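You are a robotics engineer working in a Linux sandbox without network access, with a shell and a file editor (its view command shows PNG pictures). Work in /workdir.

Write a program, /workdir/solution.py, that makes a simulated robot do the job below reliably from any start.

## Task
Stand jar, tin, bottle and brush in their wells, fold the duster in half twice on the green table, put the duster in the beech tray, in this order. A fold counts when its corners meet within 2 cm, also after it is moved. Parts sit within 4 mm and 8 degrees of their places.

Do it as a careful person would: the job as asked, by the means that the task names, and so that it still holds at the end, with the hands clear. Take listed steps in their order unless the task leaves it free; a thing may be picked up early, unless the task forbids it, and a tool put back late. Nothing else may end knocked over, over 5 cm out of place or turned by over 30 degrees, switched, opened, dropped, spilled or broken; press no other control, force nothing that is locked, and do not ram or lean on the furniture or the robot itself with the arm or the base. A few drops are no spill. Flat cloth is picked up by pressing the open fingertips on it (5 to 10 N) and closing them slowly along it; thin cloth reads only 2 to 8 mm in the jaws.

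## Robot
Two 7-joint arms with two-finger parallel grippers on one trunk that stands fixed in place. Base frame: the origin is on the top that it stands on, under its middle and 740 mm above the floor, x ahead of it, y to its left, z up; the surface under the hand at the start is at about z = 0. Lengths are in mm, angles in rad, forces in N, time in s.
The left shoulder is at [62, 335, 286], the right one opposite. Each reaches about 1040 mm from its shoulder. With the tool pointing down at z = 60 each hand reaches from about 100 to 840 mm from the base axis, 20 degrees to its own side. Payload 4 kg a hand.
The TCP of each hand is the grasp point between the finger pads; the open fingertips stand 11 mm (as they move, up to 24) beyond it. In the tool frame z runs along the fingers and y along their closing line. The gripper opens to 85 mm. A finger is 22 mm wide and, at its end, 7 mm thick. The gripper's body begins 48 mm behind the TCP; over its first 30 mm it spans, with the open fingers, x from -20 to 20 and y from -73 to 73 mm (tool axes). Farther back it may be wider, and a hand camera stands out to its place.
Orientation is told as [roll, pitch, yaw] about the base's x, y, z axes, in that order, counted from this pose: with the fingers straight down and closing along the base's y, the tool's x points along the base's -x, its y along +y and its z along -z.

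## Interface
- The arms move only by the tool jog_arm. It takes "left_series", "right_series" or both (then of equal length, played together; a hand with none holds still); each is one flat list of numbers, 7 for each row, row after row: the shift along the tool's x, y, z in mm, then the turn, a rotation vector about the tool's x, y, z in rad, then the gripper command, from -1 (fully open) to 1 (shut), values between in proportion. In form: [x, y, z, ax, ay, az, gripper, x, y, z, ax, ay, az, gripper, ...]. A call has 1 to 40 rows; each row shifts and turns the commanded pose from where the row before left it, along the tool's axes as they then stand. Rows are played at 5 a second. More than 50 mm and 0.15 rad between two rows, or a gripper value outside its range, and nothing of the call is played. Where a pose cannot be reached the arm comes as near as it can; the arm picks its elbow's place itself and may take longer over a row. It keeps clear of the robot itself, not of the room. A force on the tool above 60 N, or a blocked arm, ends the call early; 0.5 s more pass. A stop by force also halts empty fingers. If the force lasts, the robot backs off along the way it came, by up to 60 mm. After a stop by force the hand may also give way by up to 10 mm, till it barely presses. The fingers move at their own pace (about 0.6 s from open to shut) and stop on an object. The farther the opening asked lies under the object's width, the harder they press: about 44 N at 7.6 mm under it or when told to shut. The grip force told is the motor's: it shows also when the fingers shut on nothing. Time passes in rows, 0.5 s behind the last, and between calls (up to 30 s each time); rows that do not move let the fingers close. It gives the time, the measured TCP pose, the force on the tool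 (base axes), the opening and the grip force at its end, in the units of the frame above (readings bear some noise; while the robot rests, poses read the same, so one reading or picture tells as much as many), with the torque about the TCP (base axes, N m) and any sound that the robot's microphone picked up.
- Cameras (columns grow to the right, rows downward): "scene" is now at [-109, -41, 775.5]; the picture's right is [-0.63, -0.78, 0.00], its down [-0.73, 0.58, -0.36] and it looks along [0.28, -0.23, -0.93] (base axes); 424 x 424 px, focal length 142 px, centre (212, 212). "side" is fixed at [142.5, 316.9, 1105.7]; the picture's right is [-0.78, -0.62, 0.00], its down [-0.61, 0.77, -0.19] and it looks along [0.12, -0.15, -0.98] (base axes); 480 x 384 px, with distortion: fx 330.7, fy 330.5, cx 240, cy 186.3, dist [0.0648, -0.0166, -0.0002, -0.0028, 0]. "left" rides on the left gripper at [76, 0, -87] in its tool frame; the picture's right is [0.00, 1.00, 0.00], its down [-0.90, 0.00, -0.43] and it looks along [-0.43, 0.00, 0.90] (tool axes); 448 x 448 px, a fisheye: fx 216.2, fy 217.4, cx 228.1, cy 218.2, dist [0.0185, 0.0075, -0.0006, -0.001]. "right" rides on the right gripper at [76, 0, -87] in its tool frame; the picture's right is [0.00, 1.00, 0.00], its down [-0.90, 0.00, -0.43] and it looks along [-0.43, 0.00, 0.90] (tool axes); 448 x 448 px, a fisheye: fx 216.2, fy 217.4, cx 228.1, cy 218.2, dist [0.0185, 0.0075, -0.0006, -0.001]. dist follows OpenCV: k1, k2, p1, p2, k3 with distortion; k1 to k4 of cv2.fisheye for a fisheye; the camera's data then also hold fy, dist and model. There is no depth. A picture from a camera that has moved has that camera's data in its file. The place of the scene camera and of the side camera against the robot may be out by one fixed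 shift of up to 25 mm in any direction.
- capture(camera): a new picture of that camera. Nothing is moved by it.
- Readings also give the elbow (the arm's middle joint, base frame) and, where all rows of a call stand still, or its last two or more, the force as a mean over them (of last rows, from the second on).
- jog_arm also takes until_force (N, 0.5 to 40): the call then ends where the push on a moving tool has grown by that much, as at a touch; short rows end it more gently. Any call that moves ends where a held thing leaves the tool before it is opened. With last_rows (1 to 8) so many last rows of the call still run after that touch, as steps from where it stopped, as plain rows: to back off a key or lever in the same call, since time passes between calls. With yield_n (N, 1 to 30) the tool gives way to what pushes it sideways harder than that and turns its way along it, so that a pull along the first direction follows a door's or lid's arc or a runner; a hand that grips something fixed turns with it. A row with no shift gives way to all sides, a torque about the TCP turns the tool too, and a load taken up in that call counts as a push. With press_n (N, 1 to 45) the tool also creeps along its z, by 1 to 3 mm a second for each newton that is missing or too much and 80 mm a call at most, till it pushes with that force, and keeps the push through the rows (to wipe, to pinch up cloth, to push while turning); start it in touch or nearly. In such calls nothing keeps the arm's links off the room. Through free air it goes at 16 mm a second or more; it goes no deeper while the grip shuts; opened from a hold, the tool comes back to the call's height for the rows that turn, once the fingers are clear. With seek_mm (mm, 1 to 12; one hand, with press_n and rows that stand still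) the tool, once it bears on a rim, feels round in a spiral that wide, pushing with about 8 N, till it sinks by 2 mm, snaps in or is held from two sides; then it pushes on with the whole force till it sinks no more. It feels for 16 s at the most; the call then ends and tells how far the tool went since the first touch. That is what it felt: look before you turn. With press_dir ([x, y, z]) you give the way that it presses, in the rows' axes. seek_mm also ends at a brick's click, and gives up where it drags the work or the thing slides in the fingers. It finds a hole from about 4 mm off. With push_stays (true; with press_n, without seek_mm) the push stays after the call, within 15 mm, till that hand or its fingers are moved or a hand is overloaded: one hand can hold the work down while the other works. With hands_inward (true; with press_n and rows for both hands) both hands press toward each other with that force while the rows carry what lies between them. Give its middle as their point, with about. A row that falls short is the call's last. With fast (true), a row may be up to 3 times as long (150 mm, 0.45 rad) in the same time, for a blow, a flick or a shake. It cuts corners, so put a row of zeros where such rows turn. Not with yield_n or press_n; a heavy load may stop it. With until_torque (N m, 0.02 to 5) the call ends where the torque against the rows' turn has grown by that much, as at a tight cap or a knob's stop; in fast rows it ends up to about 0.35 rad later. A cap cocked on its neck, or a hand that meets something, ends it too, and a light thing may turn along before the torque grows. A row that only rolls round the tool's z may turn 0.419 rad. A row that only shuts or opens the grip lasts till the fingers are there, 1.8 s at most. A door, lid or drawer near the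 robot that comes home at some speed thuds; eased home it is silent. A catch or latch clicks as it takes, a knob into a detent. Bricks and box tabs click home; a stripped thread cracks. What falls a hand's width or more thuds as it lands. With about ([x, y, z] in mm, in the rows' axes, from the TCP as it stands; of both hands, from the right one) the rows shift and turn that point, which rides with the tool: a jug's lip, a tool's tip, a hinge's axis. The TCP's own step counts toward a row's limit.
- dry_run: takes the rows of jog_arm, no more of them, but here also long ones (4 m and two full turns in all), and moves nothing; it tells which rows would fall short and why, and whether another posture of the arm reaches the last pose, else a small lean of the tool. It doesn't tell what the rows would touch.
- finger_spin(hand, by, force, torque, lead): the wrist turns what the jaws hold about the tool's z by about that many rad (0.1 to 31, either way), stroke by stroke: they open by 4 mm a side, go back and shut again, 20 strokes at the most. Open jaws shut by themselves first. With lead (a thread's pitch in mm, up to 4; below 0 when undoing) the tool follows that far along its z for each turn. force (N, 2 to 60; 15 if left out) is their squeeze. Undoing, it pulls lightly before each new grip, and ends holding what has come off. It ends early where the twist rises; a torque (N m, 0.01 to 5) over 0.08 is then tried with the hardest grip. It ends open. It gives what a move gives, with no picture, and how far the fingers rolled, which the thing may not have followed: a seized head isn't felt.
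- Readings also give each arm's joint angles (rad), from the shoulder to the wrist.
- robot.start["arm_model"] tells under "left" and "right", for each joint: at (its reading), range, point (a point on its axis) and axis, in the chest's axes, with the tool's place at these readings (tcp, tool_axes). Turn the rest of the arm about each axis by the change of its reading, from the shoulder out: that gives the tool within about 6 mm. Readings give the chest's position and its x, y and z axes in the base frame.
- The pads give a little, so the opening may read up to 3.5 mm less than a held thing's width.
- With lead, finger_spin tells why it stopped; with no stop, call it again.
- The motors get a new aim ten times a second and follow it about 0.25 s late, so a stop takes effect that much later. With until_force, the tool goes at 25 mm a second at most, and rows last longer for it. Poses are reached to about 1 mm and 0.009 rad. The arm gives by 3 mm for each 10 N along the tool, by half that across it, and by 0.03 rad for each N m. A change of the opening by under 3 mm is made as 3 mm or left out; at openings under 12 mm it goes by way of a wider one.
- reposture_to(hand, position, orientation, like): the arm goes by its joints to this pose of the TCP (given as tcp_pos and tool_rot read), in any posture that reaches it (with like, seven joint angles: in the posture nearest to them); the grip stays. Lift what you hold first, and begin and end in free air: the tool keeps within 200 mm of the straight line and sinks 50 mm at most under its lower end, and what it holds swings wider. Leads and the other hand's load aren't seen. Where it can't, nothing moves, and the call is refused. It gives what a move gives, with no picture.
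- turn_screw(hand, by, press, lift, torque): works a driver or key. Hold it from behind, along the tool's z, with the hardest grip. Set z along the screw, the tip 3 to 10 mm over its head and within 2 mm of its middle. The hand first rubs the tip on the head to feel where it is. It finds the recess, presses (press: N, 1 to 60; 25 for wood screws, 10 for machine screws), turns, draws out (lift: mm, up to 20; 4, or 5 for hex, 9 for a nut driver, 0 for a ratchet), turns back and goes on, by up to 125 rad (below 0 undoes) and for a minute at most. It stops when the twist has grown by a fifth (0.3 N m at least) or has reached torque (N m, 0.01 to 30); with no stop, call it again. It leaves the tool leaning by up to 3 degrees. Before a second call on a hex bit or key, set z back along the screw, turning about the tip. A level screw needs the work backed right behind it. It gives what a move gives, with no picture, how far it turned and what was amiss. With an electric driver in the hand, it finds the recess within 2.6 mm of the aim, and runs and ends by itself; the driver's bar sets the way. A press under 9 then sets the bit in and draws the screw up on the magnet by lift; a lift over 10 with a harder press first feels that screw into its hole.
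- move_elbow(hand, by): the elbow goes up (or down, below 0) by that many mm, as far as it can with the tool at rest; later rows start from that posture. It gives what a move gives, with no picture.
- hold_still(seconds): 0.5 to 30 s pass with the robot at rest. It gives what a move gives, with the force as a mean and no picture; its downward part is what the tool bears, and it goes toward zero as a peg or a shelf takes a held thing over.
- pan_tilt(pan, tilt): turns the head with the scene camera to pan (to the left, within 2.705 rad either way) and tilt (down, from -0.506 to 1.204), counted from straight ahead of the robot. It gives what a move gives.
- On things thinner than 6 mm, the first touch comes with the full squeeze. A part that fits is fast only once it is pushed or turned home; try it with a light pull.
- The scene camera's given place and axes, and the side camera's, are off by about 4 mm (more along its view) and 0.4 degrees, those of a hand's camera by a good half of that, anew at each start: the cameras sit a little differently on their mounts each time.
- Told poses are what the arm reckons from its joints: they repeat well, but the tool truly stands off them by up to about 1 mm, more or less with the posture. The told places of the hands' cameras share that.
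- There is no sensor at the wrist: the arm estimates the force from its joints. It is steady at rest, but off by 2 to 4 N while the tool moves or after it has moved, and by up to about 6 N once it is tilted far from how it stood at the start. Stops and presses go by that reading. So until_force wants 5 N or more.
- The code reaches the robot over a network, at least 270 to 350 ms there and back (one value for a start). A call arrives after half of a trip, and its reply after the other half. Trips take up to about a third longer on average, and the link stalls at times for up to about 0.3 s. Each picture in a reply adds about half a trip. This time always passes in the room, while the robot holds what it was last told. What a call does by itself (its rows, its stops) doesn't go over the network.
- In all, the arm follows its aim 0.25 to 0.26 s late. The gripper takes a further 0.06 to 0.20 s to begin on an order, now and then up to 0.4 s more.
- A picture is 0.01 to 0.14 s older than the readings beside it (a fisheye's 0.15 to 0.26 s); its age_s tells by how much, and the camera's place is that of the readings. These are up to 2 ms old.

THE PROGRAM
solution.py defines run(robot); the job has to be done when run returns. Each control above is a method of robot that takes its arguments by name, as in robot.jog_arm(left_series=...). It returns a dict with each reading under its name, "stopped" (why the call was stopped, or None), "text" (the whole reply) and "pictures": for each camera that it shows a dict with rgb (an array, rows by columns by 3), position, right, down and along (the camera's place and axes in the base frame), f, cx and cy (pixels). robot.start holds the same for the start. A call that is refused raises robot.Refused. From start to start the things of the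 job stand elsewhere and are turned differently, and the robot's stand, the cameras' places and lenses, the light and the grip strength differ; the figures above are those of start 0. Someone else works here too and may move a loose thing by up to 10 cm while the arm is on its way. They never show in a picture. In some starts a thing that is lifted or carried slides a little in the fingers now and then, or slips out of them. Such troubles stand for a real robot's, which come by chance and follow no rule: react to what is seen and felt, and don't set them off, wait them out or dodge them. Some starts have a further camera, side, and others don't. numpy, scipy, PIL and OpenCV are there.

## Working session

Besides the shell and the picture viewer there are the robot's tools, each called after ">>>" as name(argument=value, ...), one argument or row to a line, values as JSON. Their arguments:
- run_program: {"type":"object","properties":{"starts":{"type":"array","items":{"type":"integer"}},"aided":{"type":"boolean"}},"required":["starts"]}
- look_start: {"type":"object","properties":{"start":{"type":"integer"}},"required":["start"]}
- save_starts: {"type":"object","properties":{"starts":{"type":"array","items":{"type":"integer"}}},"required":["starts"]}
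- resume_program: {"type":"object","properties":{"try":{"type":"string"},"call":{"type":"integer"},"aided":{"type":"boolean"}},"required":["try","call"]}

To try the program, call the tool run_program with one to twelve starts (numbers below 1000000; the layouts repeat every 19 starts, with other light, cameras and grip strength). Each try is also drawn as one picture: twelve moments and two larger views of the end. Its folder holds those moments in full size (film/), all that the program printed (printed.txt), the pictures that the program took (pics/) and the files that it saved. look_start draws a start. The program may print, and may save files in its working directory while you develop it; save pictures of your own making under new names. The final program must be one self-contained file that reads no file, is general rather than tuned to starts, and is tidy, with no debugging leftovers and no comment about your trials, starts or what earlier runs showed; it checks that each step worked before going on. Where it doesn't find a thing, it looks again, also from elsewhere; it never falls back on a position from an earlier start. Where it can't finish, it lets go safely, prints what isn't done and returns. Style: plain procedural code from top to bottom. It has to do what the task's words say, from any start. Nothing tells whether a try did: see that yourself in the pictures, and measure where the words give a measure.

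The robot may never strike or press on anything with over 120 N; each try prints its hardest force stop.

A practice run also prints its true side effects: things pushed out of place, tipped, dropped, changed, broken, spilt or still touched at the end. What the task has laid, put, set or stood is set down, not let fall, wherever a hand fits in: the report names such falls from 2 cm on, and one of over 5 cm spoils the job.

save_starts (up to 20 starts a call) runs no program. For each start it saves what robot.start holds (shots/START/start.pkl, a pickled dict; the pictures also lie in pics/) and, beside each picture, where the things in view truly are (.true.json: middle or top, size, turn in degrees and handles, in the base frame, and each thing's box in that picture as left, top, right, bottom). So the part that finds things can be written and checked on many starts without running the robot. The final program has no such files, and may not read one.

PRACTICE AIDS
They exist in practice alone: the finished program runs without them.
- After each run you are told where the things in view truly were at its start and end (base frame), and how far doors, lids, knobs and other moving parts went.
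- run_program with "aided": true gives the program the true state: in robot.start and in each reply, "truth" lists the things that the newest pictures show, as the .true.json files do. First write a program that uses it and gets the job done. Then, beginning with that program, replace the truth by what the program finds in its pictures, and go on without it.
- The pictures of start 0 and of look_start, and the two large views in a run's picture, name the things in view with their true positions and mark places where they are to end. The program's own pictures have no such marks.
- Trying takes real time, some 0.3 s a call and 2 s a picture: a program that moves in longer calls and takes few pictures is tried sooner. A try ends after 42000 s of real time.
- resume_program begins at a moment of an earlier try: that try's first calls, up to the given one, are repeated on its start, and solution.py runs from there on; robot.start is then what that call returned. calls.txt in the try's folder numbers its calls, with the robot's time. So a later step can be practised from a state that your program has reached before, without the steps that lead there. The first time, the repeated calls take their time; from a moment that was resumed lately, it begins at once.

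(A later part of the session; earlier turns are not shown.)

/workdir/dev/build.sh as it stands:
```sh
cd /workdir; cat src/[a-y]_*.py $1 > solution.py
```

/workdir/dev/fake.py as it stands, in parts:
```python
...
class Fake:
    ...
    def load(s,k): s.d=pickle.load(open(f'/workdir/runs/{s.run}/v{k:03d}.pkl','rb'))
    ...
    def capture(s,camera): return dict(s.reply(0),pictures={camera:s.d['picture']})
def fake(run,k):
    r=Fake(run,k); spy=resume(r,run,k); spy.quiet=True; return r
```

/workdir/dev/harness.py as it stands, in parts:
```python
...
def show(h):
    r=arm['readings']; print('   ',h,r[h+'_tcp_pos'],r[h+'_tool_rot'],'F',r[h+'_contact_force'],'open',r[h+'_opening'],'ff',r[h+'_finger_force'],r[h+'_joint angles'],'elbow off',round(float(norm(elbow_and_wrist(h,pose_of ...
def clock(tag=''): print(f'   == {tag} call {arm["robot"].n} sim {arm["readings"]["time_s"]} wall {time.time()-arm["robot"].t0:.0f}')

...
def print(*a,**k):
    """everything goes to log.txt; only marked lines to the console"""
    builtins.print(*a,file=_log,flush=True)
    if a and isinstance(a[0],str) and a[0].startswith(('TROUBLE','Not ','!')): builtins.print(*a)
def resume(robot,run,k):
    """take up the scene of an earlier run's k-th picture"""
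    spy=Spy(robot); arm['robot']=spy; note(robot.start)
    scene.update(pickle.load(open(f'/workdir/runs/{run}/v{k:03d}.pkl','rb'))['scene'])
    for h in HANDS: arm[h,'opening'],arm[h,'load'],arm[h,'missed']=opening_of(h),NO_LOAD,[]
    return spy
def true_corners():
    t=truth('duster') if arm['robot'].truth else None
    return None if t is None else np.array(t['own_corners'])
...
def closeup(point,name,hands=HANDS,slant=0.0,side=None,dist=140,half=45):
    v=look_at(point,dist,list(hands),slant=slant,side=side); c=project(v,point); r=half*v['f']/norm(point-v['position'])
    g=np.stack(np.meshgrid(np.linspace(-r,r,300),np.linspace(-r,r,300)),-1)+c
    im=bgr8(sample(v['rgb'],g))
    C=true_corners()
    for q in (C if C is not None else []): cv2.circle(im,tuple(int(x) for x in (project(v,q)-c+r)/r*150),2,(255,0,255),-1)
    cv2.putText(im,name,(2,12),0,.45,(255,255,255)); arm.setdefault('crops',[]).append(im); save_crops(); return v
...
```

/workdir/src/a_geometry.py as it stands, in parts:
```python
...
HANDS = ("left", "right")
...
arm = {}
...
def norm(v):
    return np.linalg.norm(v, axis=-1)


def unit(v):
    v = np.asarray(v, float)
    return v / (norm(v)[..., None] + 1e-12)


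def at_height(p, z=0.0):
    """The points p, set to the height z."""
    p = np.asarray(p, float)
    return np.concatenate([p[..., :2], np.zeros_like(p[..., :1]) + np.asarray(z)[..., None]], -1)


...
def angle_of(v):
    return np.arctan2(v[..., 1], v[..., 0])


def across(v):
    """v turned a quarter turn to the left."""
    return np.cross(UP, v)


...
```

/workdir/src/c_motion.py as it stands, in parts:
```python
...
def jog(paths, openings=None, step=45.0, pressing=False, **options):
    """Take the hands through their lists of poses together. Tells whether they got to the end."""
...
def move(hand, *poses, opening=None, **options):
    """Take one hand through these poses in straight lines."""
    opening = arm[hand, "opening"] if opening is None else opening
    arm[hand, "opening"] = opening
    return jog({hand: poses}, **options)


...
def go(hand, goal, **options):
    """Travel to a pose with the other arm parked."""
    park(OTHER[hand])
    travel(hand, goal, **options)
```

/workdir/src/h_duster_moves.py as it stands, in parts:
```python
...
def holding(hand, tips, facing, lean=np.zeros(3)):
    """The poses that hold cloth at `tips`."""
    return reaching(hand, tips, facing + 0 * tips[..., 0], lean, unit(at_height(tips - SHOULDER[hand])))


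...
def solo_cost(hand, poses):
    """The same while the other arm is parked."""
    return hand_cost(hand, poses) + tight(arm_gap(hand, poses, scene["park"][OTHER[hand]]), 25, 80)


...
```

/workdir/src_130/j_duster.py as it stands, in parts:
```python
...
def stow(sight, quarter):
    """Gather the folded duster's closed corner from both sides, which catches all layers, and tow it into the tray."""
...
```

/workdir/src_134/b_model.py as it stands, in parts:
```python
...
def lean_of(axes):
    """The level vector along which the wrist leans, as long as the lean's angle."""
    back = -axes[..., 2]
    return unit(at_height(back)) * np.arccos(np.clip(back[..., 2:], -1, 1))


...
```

View /workdir/out/t.png

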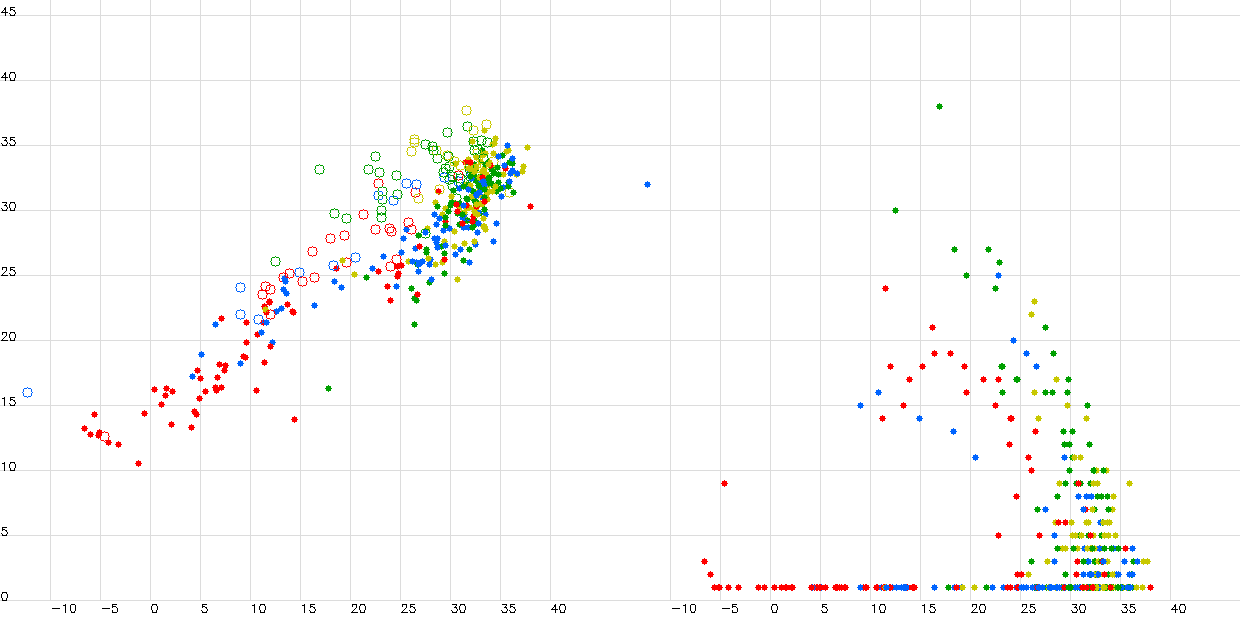

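```bash
cd /workdir; python3 - <<'EOF'
import json,numpy as np,collections
R=json.load(open('/workdir/out/flatc.json'))
G=collections.defaultdict(dict)
for r in R: G[r['d'],r['v']][r['i']]=r
n=collections.Counter()
for k,g in G.items():
    if all('reach' in g[i] for i in range(4)):
        re=np.array([g[i]['reach'] for i in range(4)]); al=np.array([g[i]['along'] for i in range(4)]); z=np.array([g[i]['z'] for i in range(4)]); ex=np.array([g[i]['ext'] for i in range(4)])
        if re.min()>25.5:
            s=np.array([1,-1,1,-1]); n['all']+=1; n['reach']+=re@s>0; n['along']+=al@s>0; n['ext']+=ex@s>0
            print(k,re.round(),al.round(),z,'reach',round(re@s),'along',round(al@s),'ext',round(ex@s))
print(n,len(G))
EOF
```

```text
('100', 66) [35. 32. 37. 26.] [33. 34. 34. 25.] [ 6.  1. 10.  8.] reach 13 along 8 ext 19
('100', 97) [35. 28. 31. 29.] [34. 29. 29. 24.] [ 8.  1.  6. 12.] reach 9 along 10 ext 15
('105', 35) [32. 31. 34. 31.] [34. 23. 36. 29.] [ 1. 25.  1.  6.] reach 4 along 18 ext 19
('105', 45) [28. 28. 35. 33.] [17. 28. 36. 36.] [35.  7.  1.  4.] reach 2 along -11 ext -5
('105', 81) [31. 31. 33. 31.] [30. 24. 37. 27.] [ 4. 20.  1. 12.] reach 2 along 16 ext 1
('108', 62) [27. 28. 30. 29.] [28. 29. 33. 26.] [ 1.  1.  1. 11.] reach 0 along 6 ext 0
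('112', 33) [34. 32. 30. 28.] [35. 33. 33. 24.] [ 1.  1.  4. 14.] reach 4 along 11 ext 4
('112', 36) [29. 27. 33. 26.] [30. 31. 32. 25.] [2. 1. 4. 1.] reach 9 along 6 ext 15
('112', 108) [32. 30. 28. 27.] [33. 33. 29. 27.] [2. 1. 1. 5.] reach 3 along 2 ext 2
('117', 38) [31. 27. 33. 34.] [32. 30. 31. 32.] [ 1.  1. 11.  5.] reach 3 along 1 ext 8
('117', 65) [30. 29. 35. 33.] [30. 33. 26. 33.] [ 1.  2. 16.  3.] reach 4 along -10 ext 6
('117', 72) [32. 32. 33. 30.] [31. 29. 30. 33.] [ 3. 11. 13.  1.] reach 2 along -1 ext 3
('117', 99) [30. 26. 31. 29.] [31. 21. 30. 31.] [ 1. 11.  6.  1.] reach 5 along 10 ext 18
('t99', 61) [28. 27. 33. 26.] [27. 25. 34. 24.] [ 1.  1.  5. 14.] reach 9 along 12 ext 17
Counter({'all': 14, 'reach': np.int64(13), 'ext': np.int64(12), 'along': np.int64(11)}) 142
```

```bash
cd /workdir; python3 - <<'EOF'
import json
for l in open('/workdir/runs/139_start104/rec.jsonl'):
    r=json.loads(l)
    if r['stage']==0 and 35<=r['v']<=38: print(r['v'],r['call'],r['t'],r['area'],r['C'])
EOF
grep -n "^ *20[0-9]\|^ *19[0-9]" runs/139_start104/calls.txt | cut -c1-110 | head -30; sed -n 120,140p src/d_vision.py; grep -n "def ground" -A12 src/*.py
```

```text
35 170 522.9 0.45714168310322156 [[277.0, 208.0, 1.0], [502.0, 111.0, 1.0], [604.0, -5.0, 1.0], [476.0, 7.0, 1.0]]
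36 186 594.5 0.9025723208415516 [[503.0, 416.0, 1.0], [674.0, 217.0, 1.0], [473.0, 0.0, 9.0], [303.0, 237.0, 1.0]]
37 203 659.2 0.9791255752794215 [[557.0, 425.0, 1.0], [711.0, 177.0, 1.0], [502.0, -11.0, 1.0], [332.0, 236.0, 1.0]]
38 221 728.1 0.9831936226166995 [[428.0, 476.0, 1.0], [640.0, 268.0, 1.0], [458.0, 39.0, 1.0], [252.0, 253.0, 1.0]]
190:190 610.8 s move_elbow
191:191 612.7 s jog_arm
192:192 614.7 s jog_arm
193:193 616.8 s jog_arm
194:194 630.2 s jog_arm
195:195 631.7 s jog_arm
196:196 634.9 s jog_arm
197:197 638.5 s jog_arm
198:198 644.3 s jog_arm
199:199 647.3 s jog_arm
200:200 648.9 s jog_arm
201:201 656.2 s jog_arm
202:202 659.2 s jog_arm
203:203 659.5 s capture
204:204 664.9 s jog_arm
205:205 673.0 s jog_arm
206:206 674.2 s move_elbow
207:207 677.5 s jog_arm
208:208 679.0 s jog_arm
209:209 680.3 s jog_arm
                 + (0 if side is None else 0.2 * np.abs(wrap(bearing + sides - side))))
        index = np.argmin(costs)
        if best is None or costs[index] < best[0]:
            best = costs[index], hand, (poses[0][index], axes[index])
    cost, hand, pose = best
    if cost > 4:
        raise Trouble("no camera can be brought there")
    go(hand, pose, opening=None if len(arm[hand, "load"]) else 85.0)
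    return capture(hand)


def grid(middle, half, step, z=0.0):
    """Points of a level square; the first index runs along x, the second along y."""
    steps = np.arange(-half, half + step / 2, step)
    return at_height(np.stack(np.meshgrid(middle[0] + steps, middle[1] + steps, indexing="ij"), -1), z)


def seen_from_above(views, points, *colours, spread=0):
    """How surely these points show each colour, as a mean over the views that see them; 0 where none does."""
    total, weights = 0.0, 0.0
    for view in views:
src/e_survey.py:120:def ground(points, margin=0.0):
src/e_survey.py-121-    """The height of what a thing would rest on at these points, leaving the wells aside."""
src/e_survey.py-122-    under = [box_distance(points, scene["solids"][name][0]) < margin for name in ("holder", "board", "tray")]
src/e_survey.py-123-    return np.select(under, [HOLDER_TOP, BOARD_TOP, TRAY_FLOOR], 0.0)
src/e_survey.py-124-
src/e_survey.py-125-
src/e_survey.py-126-def lying_foot(name, middles, axis):
src/e_survey.py-127-    """The middle of the thing's foot when it lies along the axis with its middle over these points."""
src/e_survey.py-128-    under = [ground(middles + axis * s * HEIGHT[name]) for s in (-0.35, 0, 0.35)]
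src/e_survey.py-129-    return at_height(middles, np.maximum(under[1], (under[0] + under[2]) / 2) + RADIUS[name]) - axis * HEIGHT[name] / 2
src/e_survey.py-130-
src/e_survey.py-131-
src/e_survey.py-132-def in_well(name):
```

```bash
cd /workdir; cat > dev/x60.py <<'EOF'
def flat_state(tag):
    capture('scene'); C=true_corners(); m=C.mean(0)
    print('!',tag,f't{arm["readings"]["time_s"]:.0f}',' '.join(f"{norm((c-m)[:2])-200:.0f}z{c[2]:.0f}" for c in C),C[:,:2].round().tolist()); return C
def finger(points,facing,lean=np.zeros(3)):
    opts=[]
    for hand,spin in itertools.product(HANDS,(0,np.pi)):
        P=holding(hand,points,facing+spin,lean); opts.append((solo_cost(hand,P).max()+2*norm(lean_of(P[1])-lean).max()**2,hand,P))
    c,hand,P=min(opts,key=lambda o:o[0]); print('finger',hand,c)
    return hand,list(zip(*P))
def run(robot):
    spy=resume(robot,'139_start104',37); spy.quiet=True
    C=flat_state('start'); m=at_height(C.mean(0))
    for i,back in ((3,125),(1,140)):
        o=unit(at_height(C[i]-m))
        closeup(m+o*200,f'c{i} before',slant=.75,side=angle_of(across(o)))
        hand,P=finger(at_height(m+o*np.array([back,back,back,back-25,back-50,back-50])[:,None],[90,20,0,0,0,60]),angle_of(o))
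        go(hand,P[0],opening=0.); move(hand,P[1]); jog({hand:[P[2]]*2},pressing=True); show(hand)
        for k in (3,4):
            jog({hand:[P[k]]},step=5.,pressing=True); show(hand); D=flat_state(f'drag {i} {k}'); print('!   moved',((D[i]-C[i])@o).round())
        move(hand,P[5])
        closeup(m+o*150,f'c{i} after',slant=.75,side=angle_of(across(o))); C=flat_state('after')
    clock()
EOF
sh dev/build.sh "src/z_run.py dev/harness.py dev/x60.py"; cat > /tmp/f.py <<'EOF'
exec(open('/workdir/dev/fake.py').read())
run(Fake('139_start104',37))
EOF
python3 /tmp/f.py
```

```text
! start t659 21z1 -12z1 19z1 -4z1 [[557.0, 425.0], [711.0, 177.0], [502.0, -11.0], [332.0, 236.0]]
! drag 3 3 t671 21z1 -12z1 19z1 -4z1 [[557.0, 425.0], [711.0, 177.0], [502.0, -11.0], [332.0, 236.0]]
!   moved 0.0
! drag 3 4 t674 21z1 -12z1 19z1 -4z1 [[557.0, 425.0], [711.0, 177.0], [502.0, -11.0], [332.0, 236.0]]
!   moved 0.0
! after t679 21z1 -12z1 19z1 -4z1 [[557.0, 425.0], [711.0, 177.0], [502.0, -11.0], [332.0, 236.0]]
! drag 1 3 t697 21z1 -12z1 19z1 -4z1 [[557.0, 425.0], [711.0, 177.0], [502.0, -11.0], [332.0, 236.0]]
!   moved 0.0
! drag 1 4 t700 21z1 -12z1 19z1 -4z1 [[557.0, 425.0], [711.0, 177.0], [502.0, -11.0], [332.0, 236.0]]
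!   moved 0.0
! after t706 21z1 -12z1 19z1 -4z1 [[557.0, 425.0], [711.0, 177.0], [502.0, -11.0], [332.0, 236.0]]
```

>>> resume_program(
  try="139_start104",
  call=203,
  aided=true,
)

```text
start 104: the program ran to its end; ended at 704 s after 27 calls; force stops 0; side effects: none; picture: runs/140_start104/film.png
truly, at the start (base frame, mm): oak holder middle [246.0, 18.0, 14.0], turned 58.0 degrees; beeswax jar middle [361.0, -27.0, 35.0], turned 114.0 degrees; polish tin middle [276.0, -83.0, 43.0], turned -30.0 degrees; oil bottle middle [410.0, -137.0, 15.0], turned -135.0 degrees; stubby brush middle [435.0, -33.0, 53.0], turned -133.0 degrees; duster middle [639.0, 600.0, 24.0], its own corners [[613.0, 649.0, 6.0], [717.0, 640.0, 4.0], [720.0, 562.0, 1.0], [525.0, 562.0, 11.0]], 20% lying open; green table top [230.0, 209.0, 0.0], turned 45.0 degrees; beech tray top [736.0, 378.0, 4.0], turned 44.0 degrees; polish board middle [371.0, -46.0, 4.0], turned 45.0 degrees; beech tray middle [736.0, 378.0, 13.0], turned 44.0 degrees
truly, at the end (base frame, mm): oak holder middle [246.0, 17.0, 14.0], turned 57.0 degrees; beeswax jar middle [207.0, -41.0, 35.0], turned 156.0 degrees; polish tin middle [238.0, 6.0, 43.0], turned 71.0 degrees; oil bottle middle [264.0, 48.0, 50.0], turned -93.0 degrees; stubby brush middle [288.0, 83.0, 53.0], turned -123.0 degrees; duster middle [529.0, 208.0, 5.0], its own corners [[557.0, 425.0, 1.0], [680.0, 184.0, 1.0], [501.0, -11.0, 1.0], [365.0, 232.0, 1.0]], 81% lying open; green table top [230.0, 209.0, 0.0], turned 45.0 degrees; beech tray top [736.0, 378.0, 4.0], turned 44.0 degrees; beech tray middle [736.0, 378.0, 13.0], turned 44.0 degrees; polish board middle [371.0, -46.0, 4.0], turned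 45.0 degrees
! start t660 21z1 -12z1 19z1 -4z1 [[557.0, 425.0], [711.0, 177.0], [502.0, -11.0], [332.0, 236.0]]
! drag 3 3 t671 21z1 -18z1 19z1 -21z1 [[557.0, 425.0], [711.0, 177.0], [502.0, -11.0], [354.0, 232.0]]
!   moved -22.0
! drag 3 4 t673 22z1 -21z1 18z1 -30z1 [[557.0, 425.0], [711.0, 177.0], [502.0, -11.0], [365.0, 227.0]]
!   moved -34.0
! after t678 20z1 -20z1 19z1 -29z1 [[557.0, 425.0], [711.0, 177.0], [502.0, -11.0], [365.0, 232.0]]
! drag 1 3 t694 21z1 -33z1 18z1 -33z1 [[557.0, 425.0], [694.0, 176.0], [502.0, -11.0], [365.0, 232.0]]
!   moved -17.0
! drag 1 4 t696 21z1 -52z1 18z1 -40z1 [[557.0, 425.0], [668.0, 179.0], [501.0, -11.0], [365.0, 232.0]]
!   moved -43.0
! after t703 20z1 -44z1 20z1 -37z1 [[557.0, 425.0], [680.0, 184.0], [501.0, -11.0], [365.0, 232.0]]
```

```bash
cd /workdir; d=$(ls -d runs/140*); cat $d/log.txt | cut -c1-200; cp $d/crops.png out/t.png
```

```text
! start t660 21z1 -12z1 19z1 -4z1 [[557.0, 425.0], [711.0, 177.0], [502.0, -11.0], [332.0, 236.0]]
finger left 0.00043086486838308076
    left [402.0, 225.6, 24.9] [0.003, 0.005, 2.991] F [-2.0, 0.0, 1.9] open 0.0 ff 16.7 [0.295, 0.62, 0.007, 2.159, -0.017, 0.358, -0.124] elbow off 5
    left [426.8, 221.9, 25.1] [0.003, 0.003, 2.991] F [-2.2, 0.2, 0.2] open 0.0 ff 16.6 [0.286, 0.646, 0.005, 2.077, -0.016, 0.415, -0.117] elbow off 5
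! drag 3 3 t671 21z1 -18z1 19z1 -21z1 [[557.0, 425.0], [711.0, 177.0], [502.0, -11.0], [354.0, 232.0]]
!   moved -22.0
    left [452.0, 218.4, 25.1] [0.003, 0.005, 2.991] F [-1.6, 0.7, -0.7] open 0.0 ff 16.4 [0.276, 0.674, 0.005, 1.993, -0.014, 0.468, -0.108] elbow off 6
! drag 3 4 t673 22z1 -21z1 18z1 -30z1 [[557.0, 425.0], [711.0, 177.0], [502.0, -11.0], [365.0, 227.0]]
!   moved -34.0
! after t678 20z1 -20z1 19z1 -29z1 [[557.0, 425.0], [711.0, 177.0], [502.0, -11.0], [365.0, 232.0]]
finger left 0.00014147410962591614
    left [663.1, 184.3, 24.7] [0.005, 0.002, 2.975] F [-0.9, -0.4, 1.6] open 0.0 ff 17.7 [0.264, 1.016, 0.068, 1.14, -0.075, 0.986, -0.021] elbow off 5
    left [639.4, 189.0, 24.5] [0.005, 0.004, 2.977] F [-0.7, 0.1, 1.0] open 0.0 ff 17.9 [0.267, 0.963, 0.065, 1.262, -0.073, 0.915, -0.021] elbow off 5
! drag 1 3 t694 21z1 -33z1 18z1 -33z1 [[557.0, 425.0], [694.0, 176.0], [502.0, -11.0], [365.0, 232.0]]
!   moved -17.0
    left [614.3, 192.8, 24.7] [0.005, 0.002, 2.977] F [-1.4, 0.4, 2.5] open 0.0 ff 17.5 [0.272, 0.916, 0.063, 1.377, -0.072, 0.848, -0.021] elbow off 5
! drag 1 4 t696 21z1 -52z1 18z1 -40z1 [[557.0, 425.0], [668.0, 179.0], [501.0, -11.0], [365.0, 232.0]]
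!   moved -43.0
! after t703 20z1 -44z1 20z1 -37z1 [[557.0, 425.0], [680.0, 184.0], [501.0, -11.0], [365.0, 232.0]]
   ==  call 27 sim 702.9 wall 90
```

View /workdir/out/t.png

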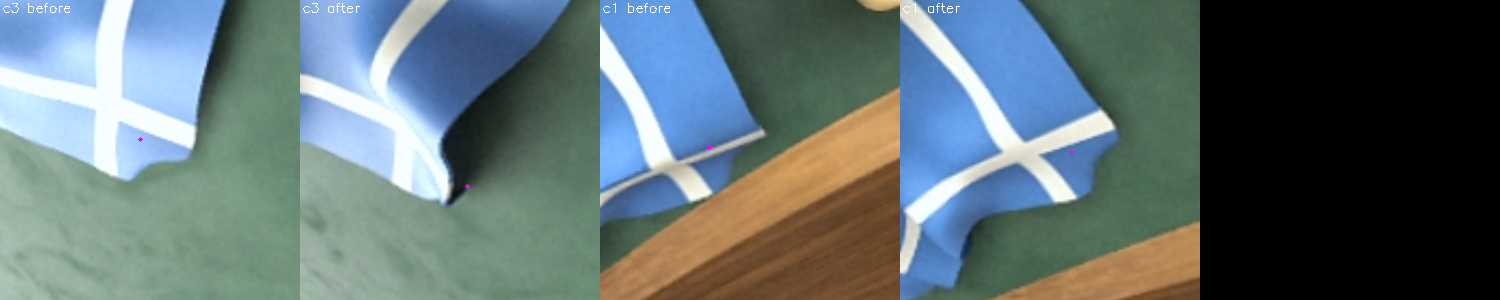

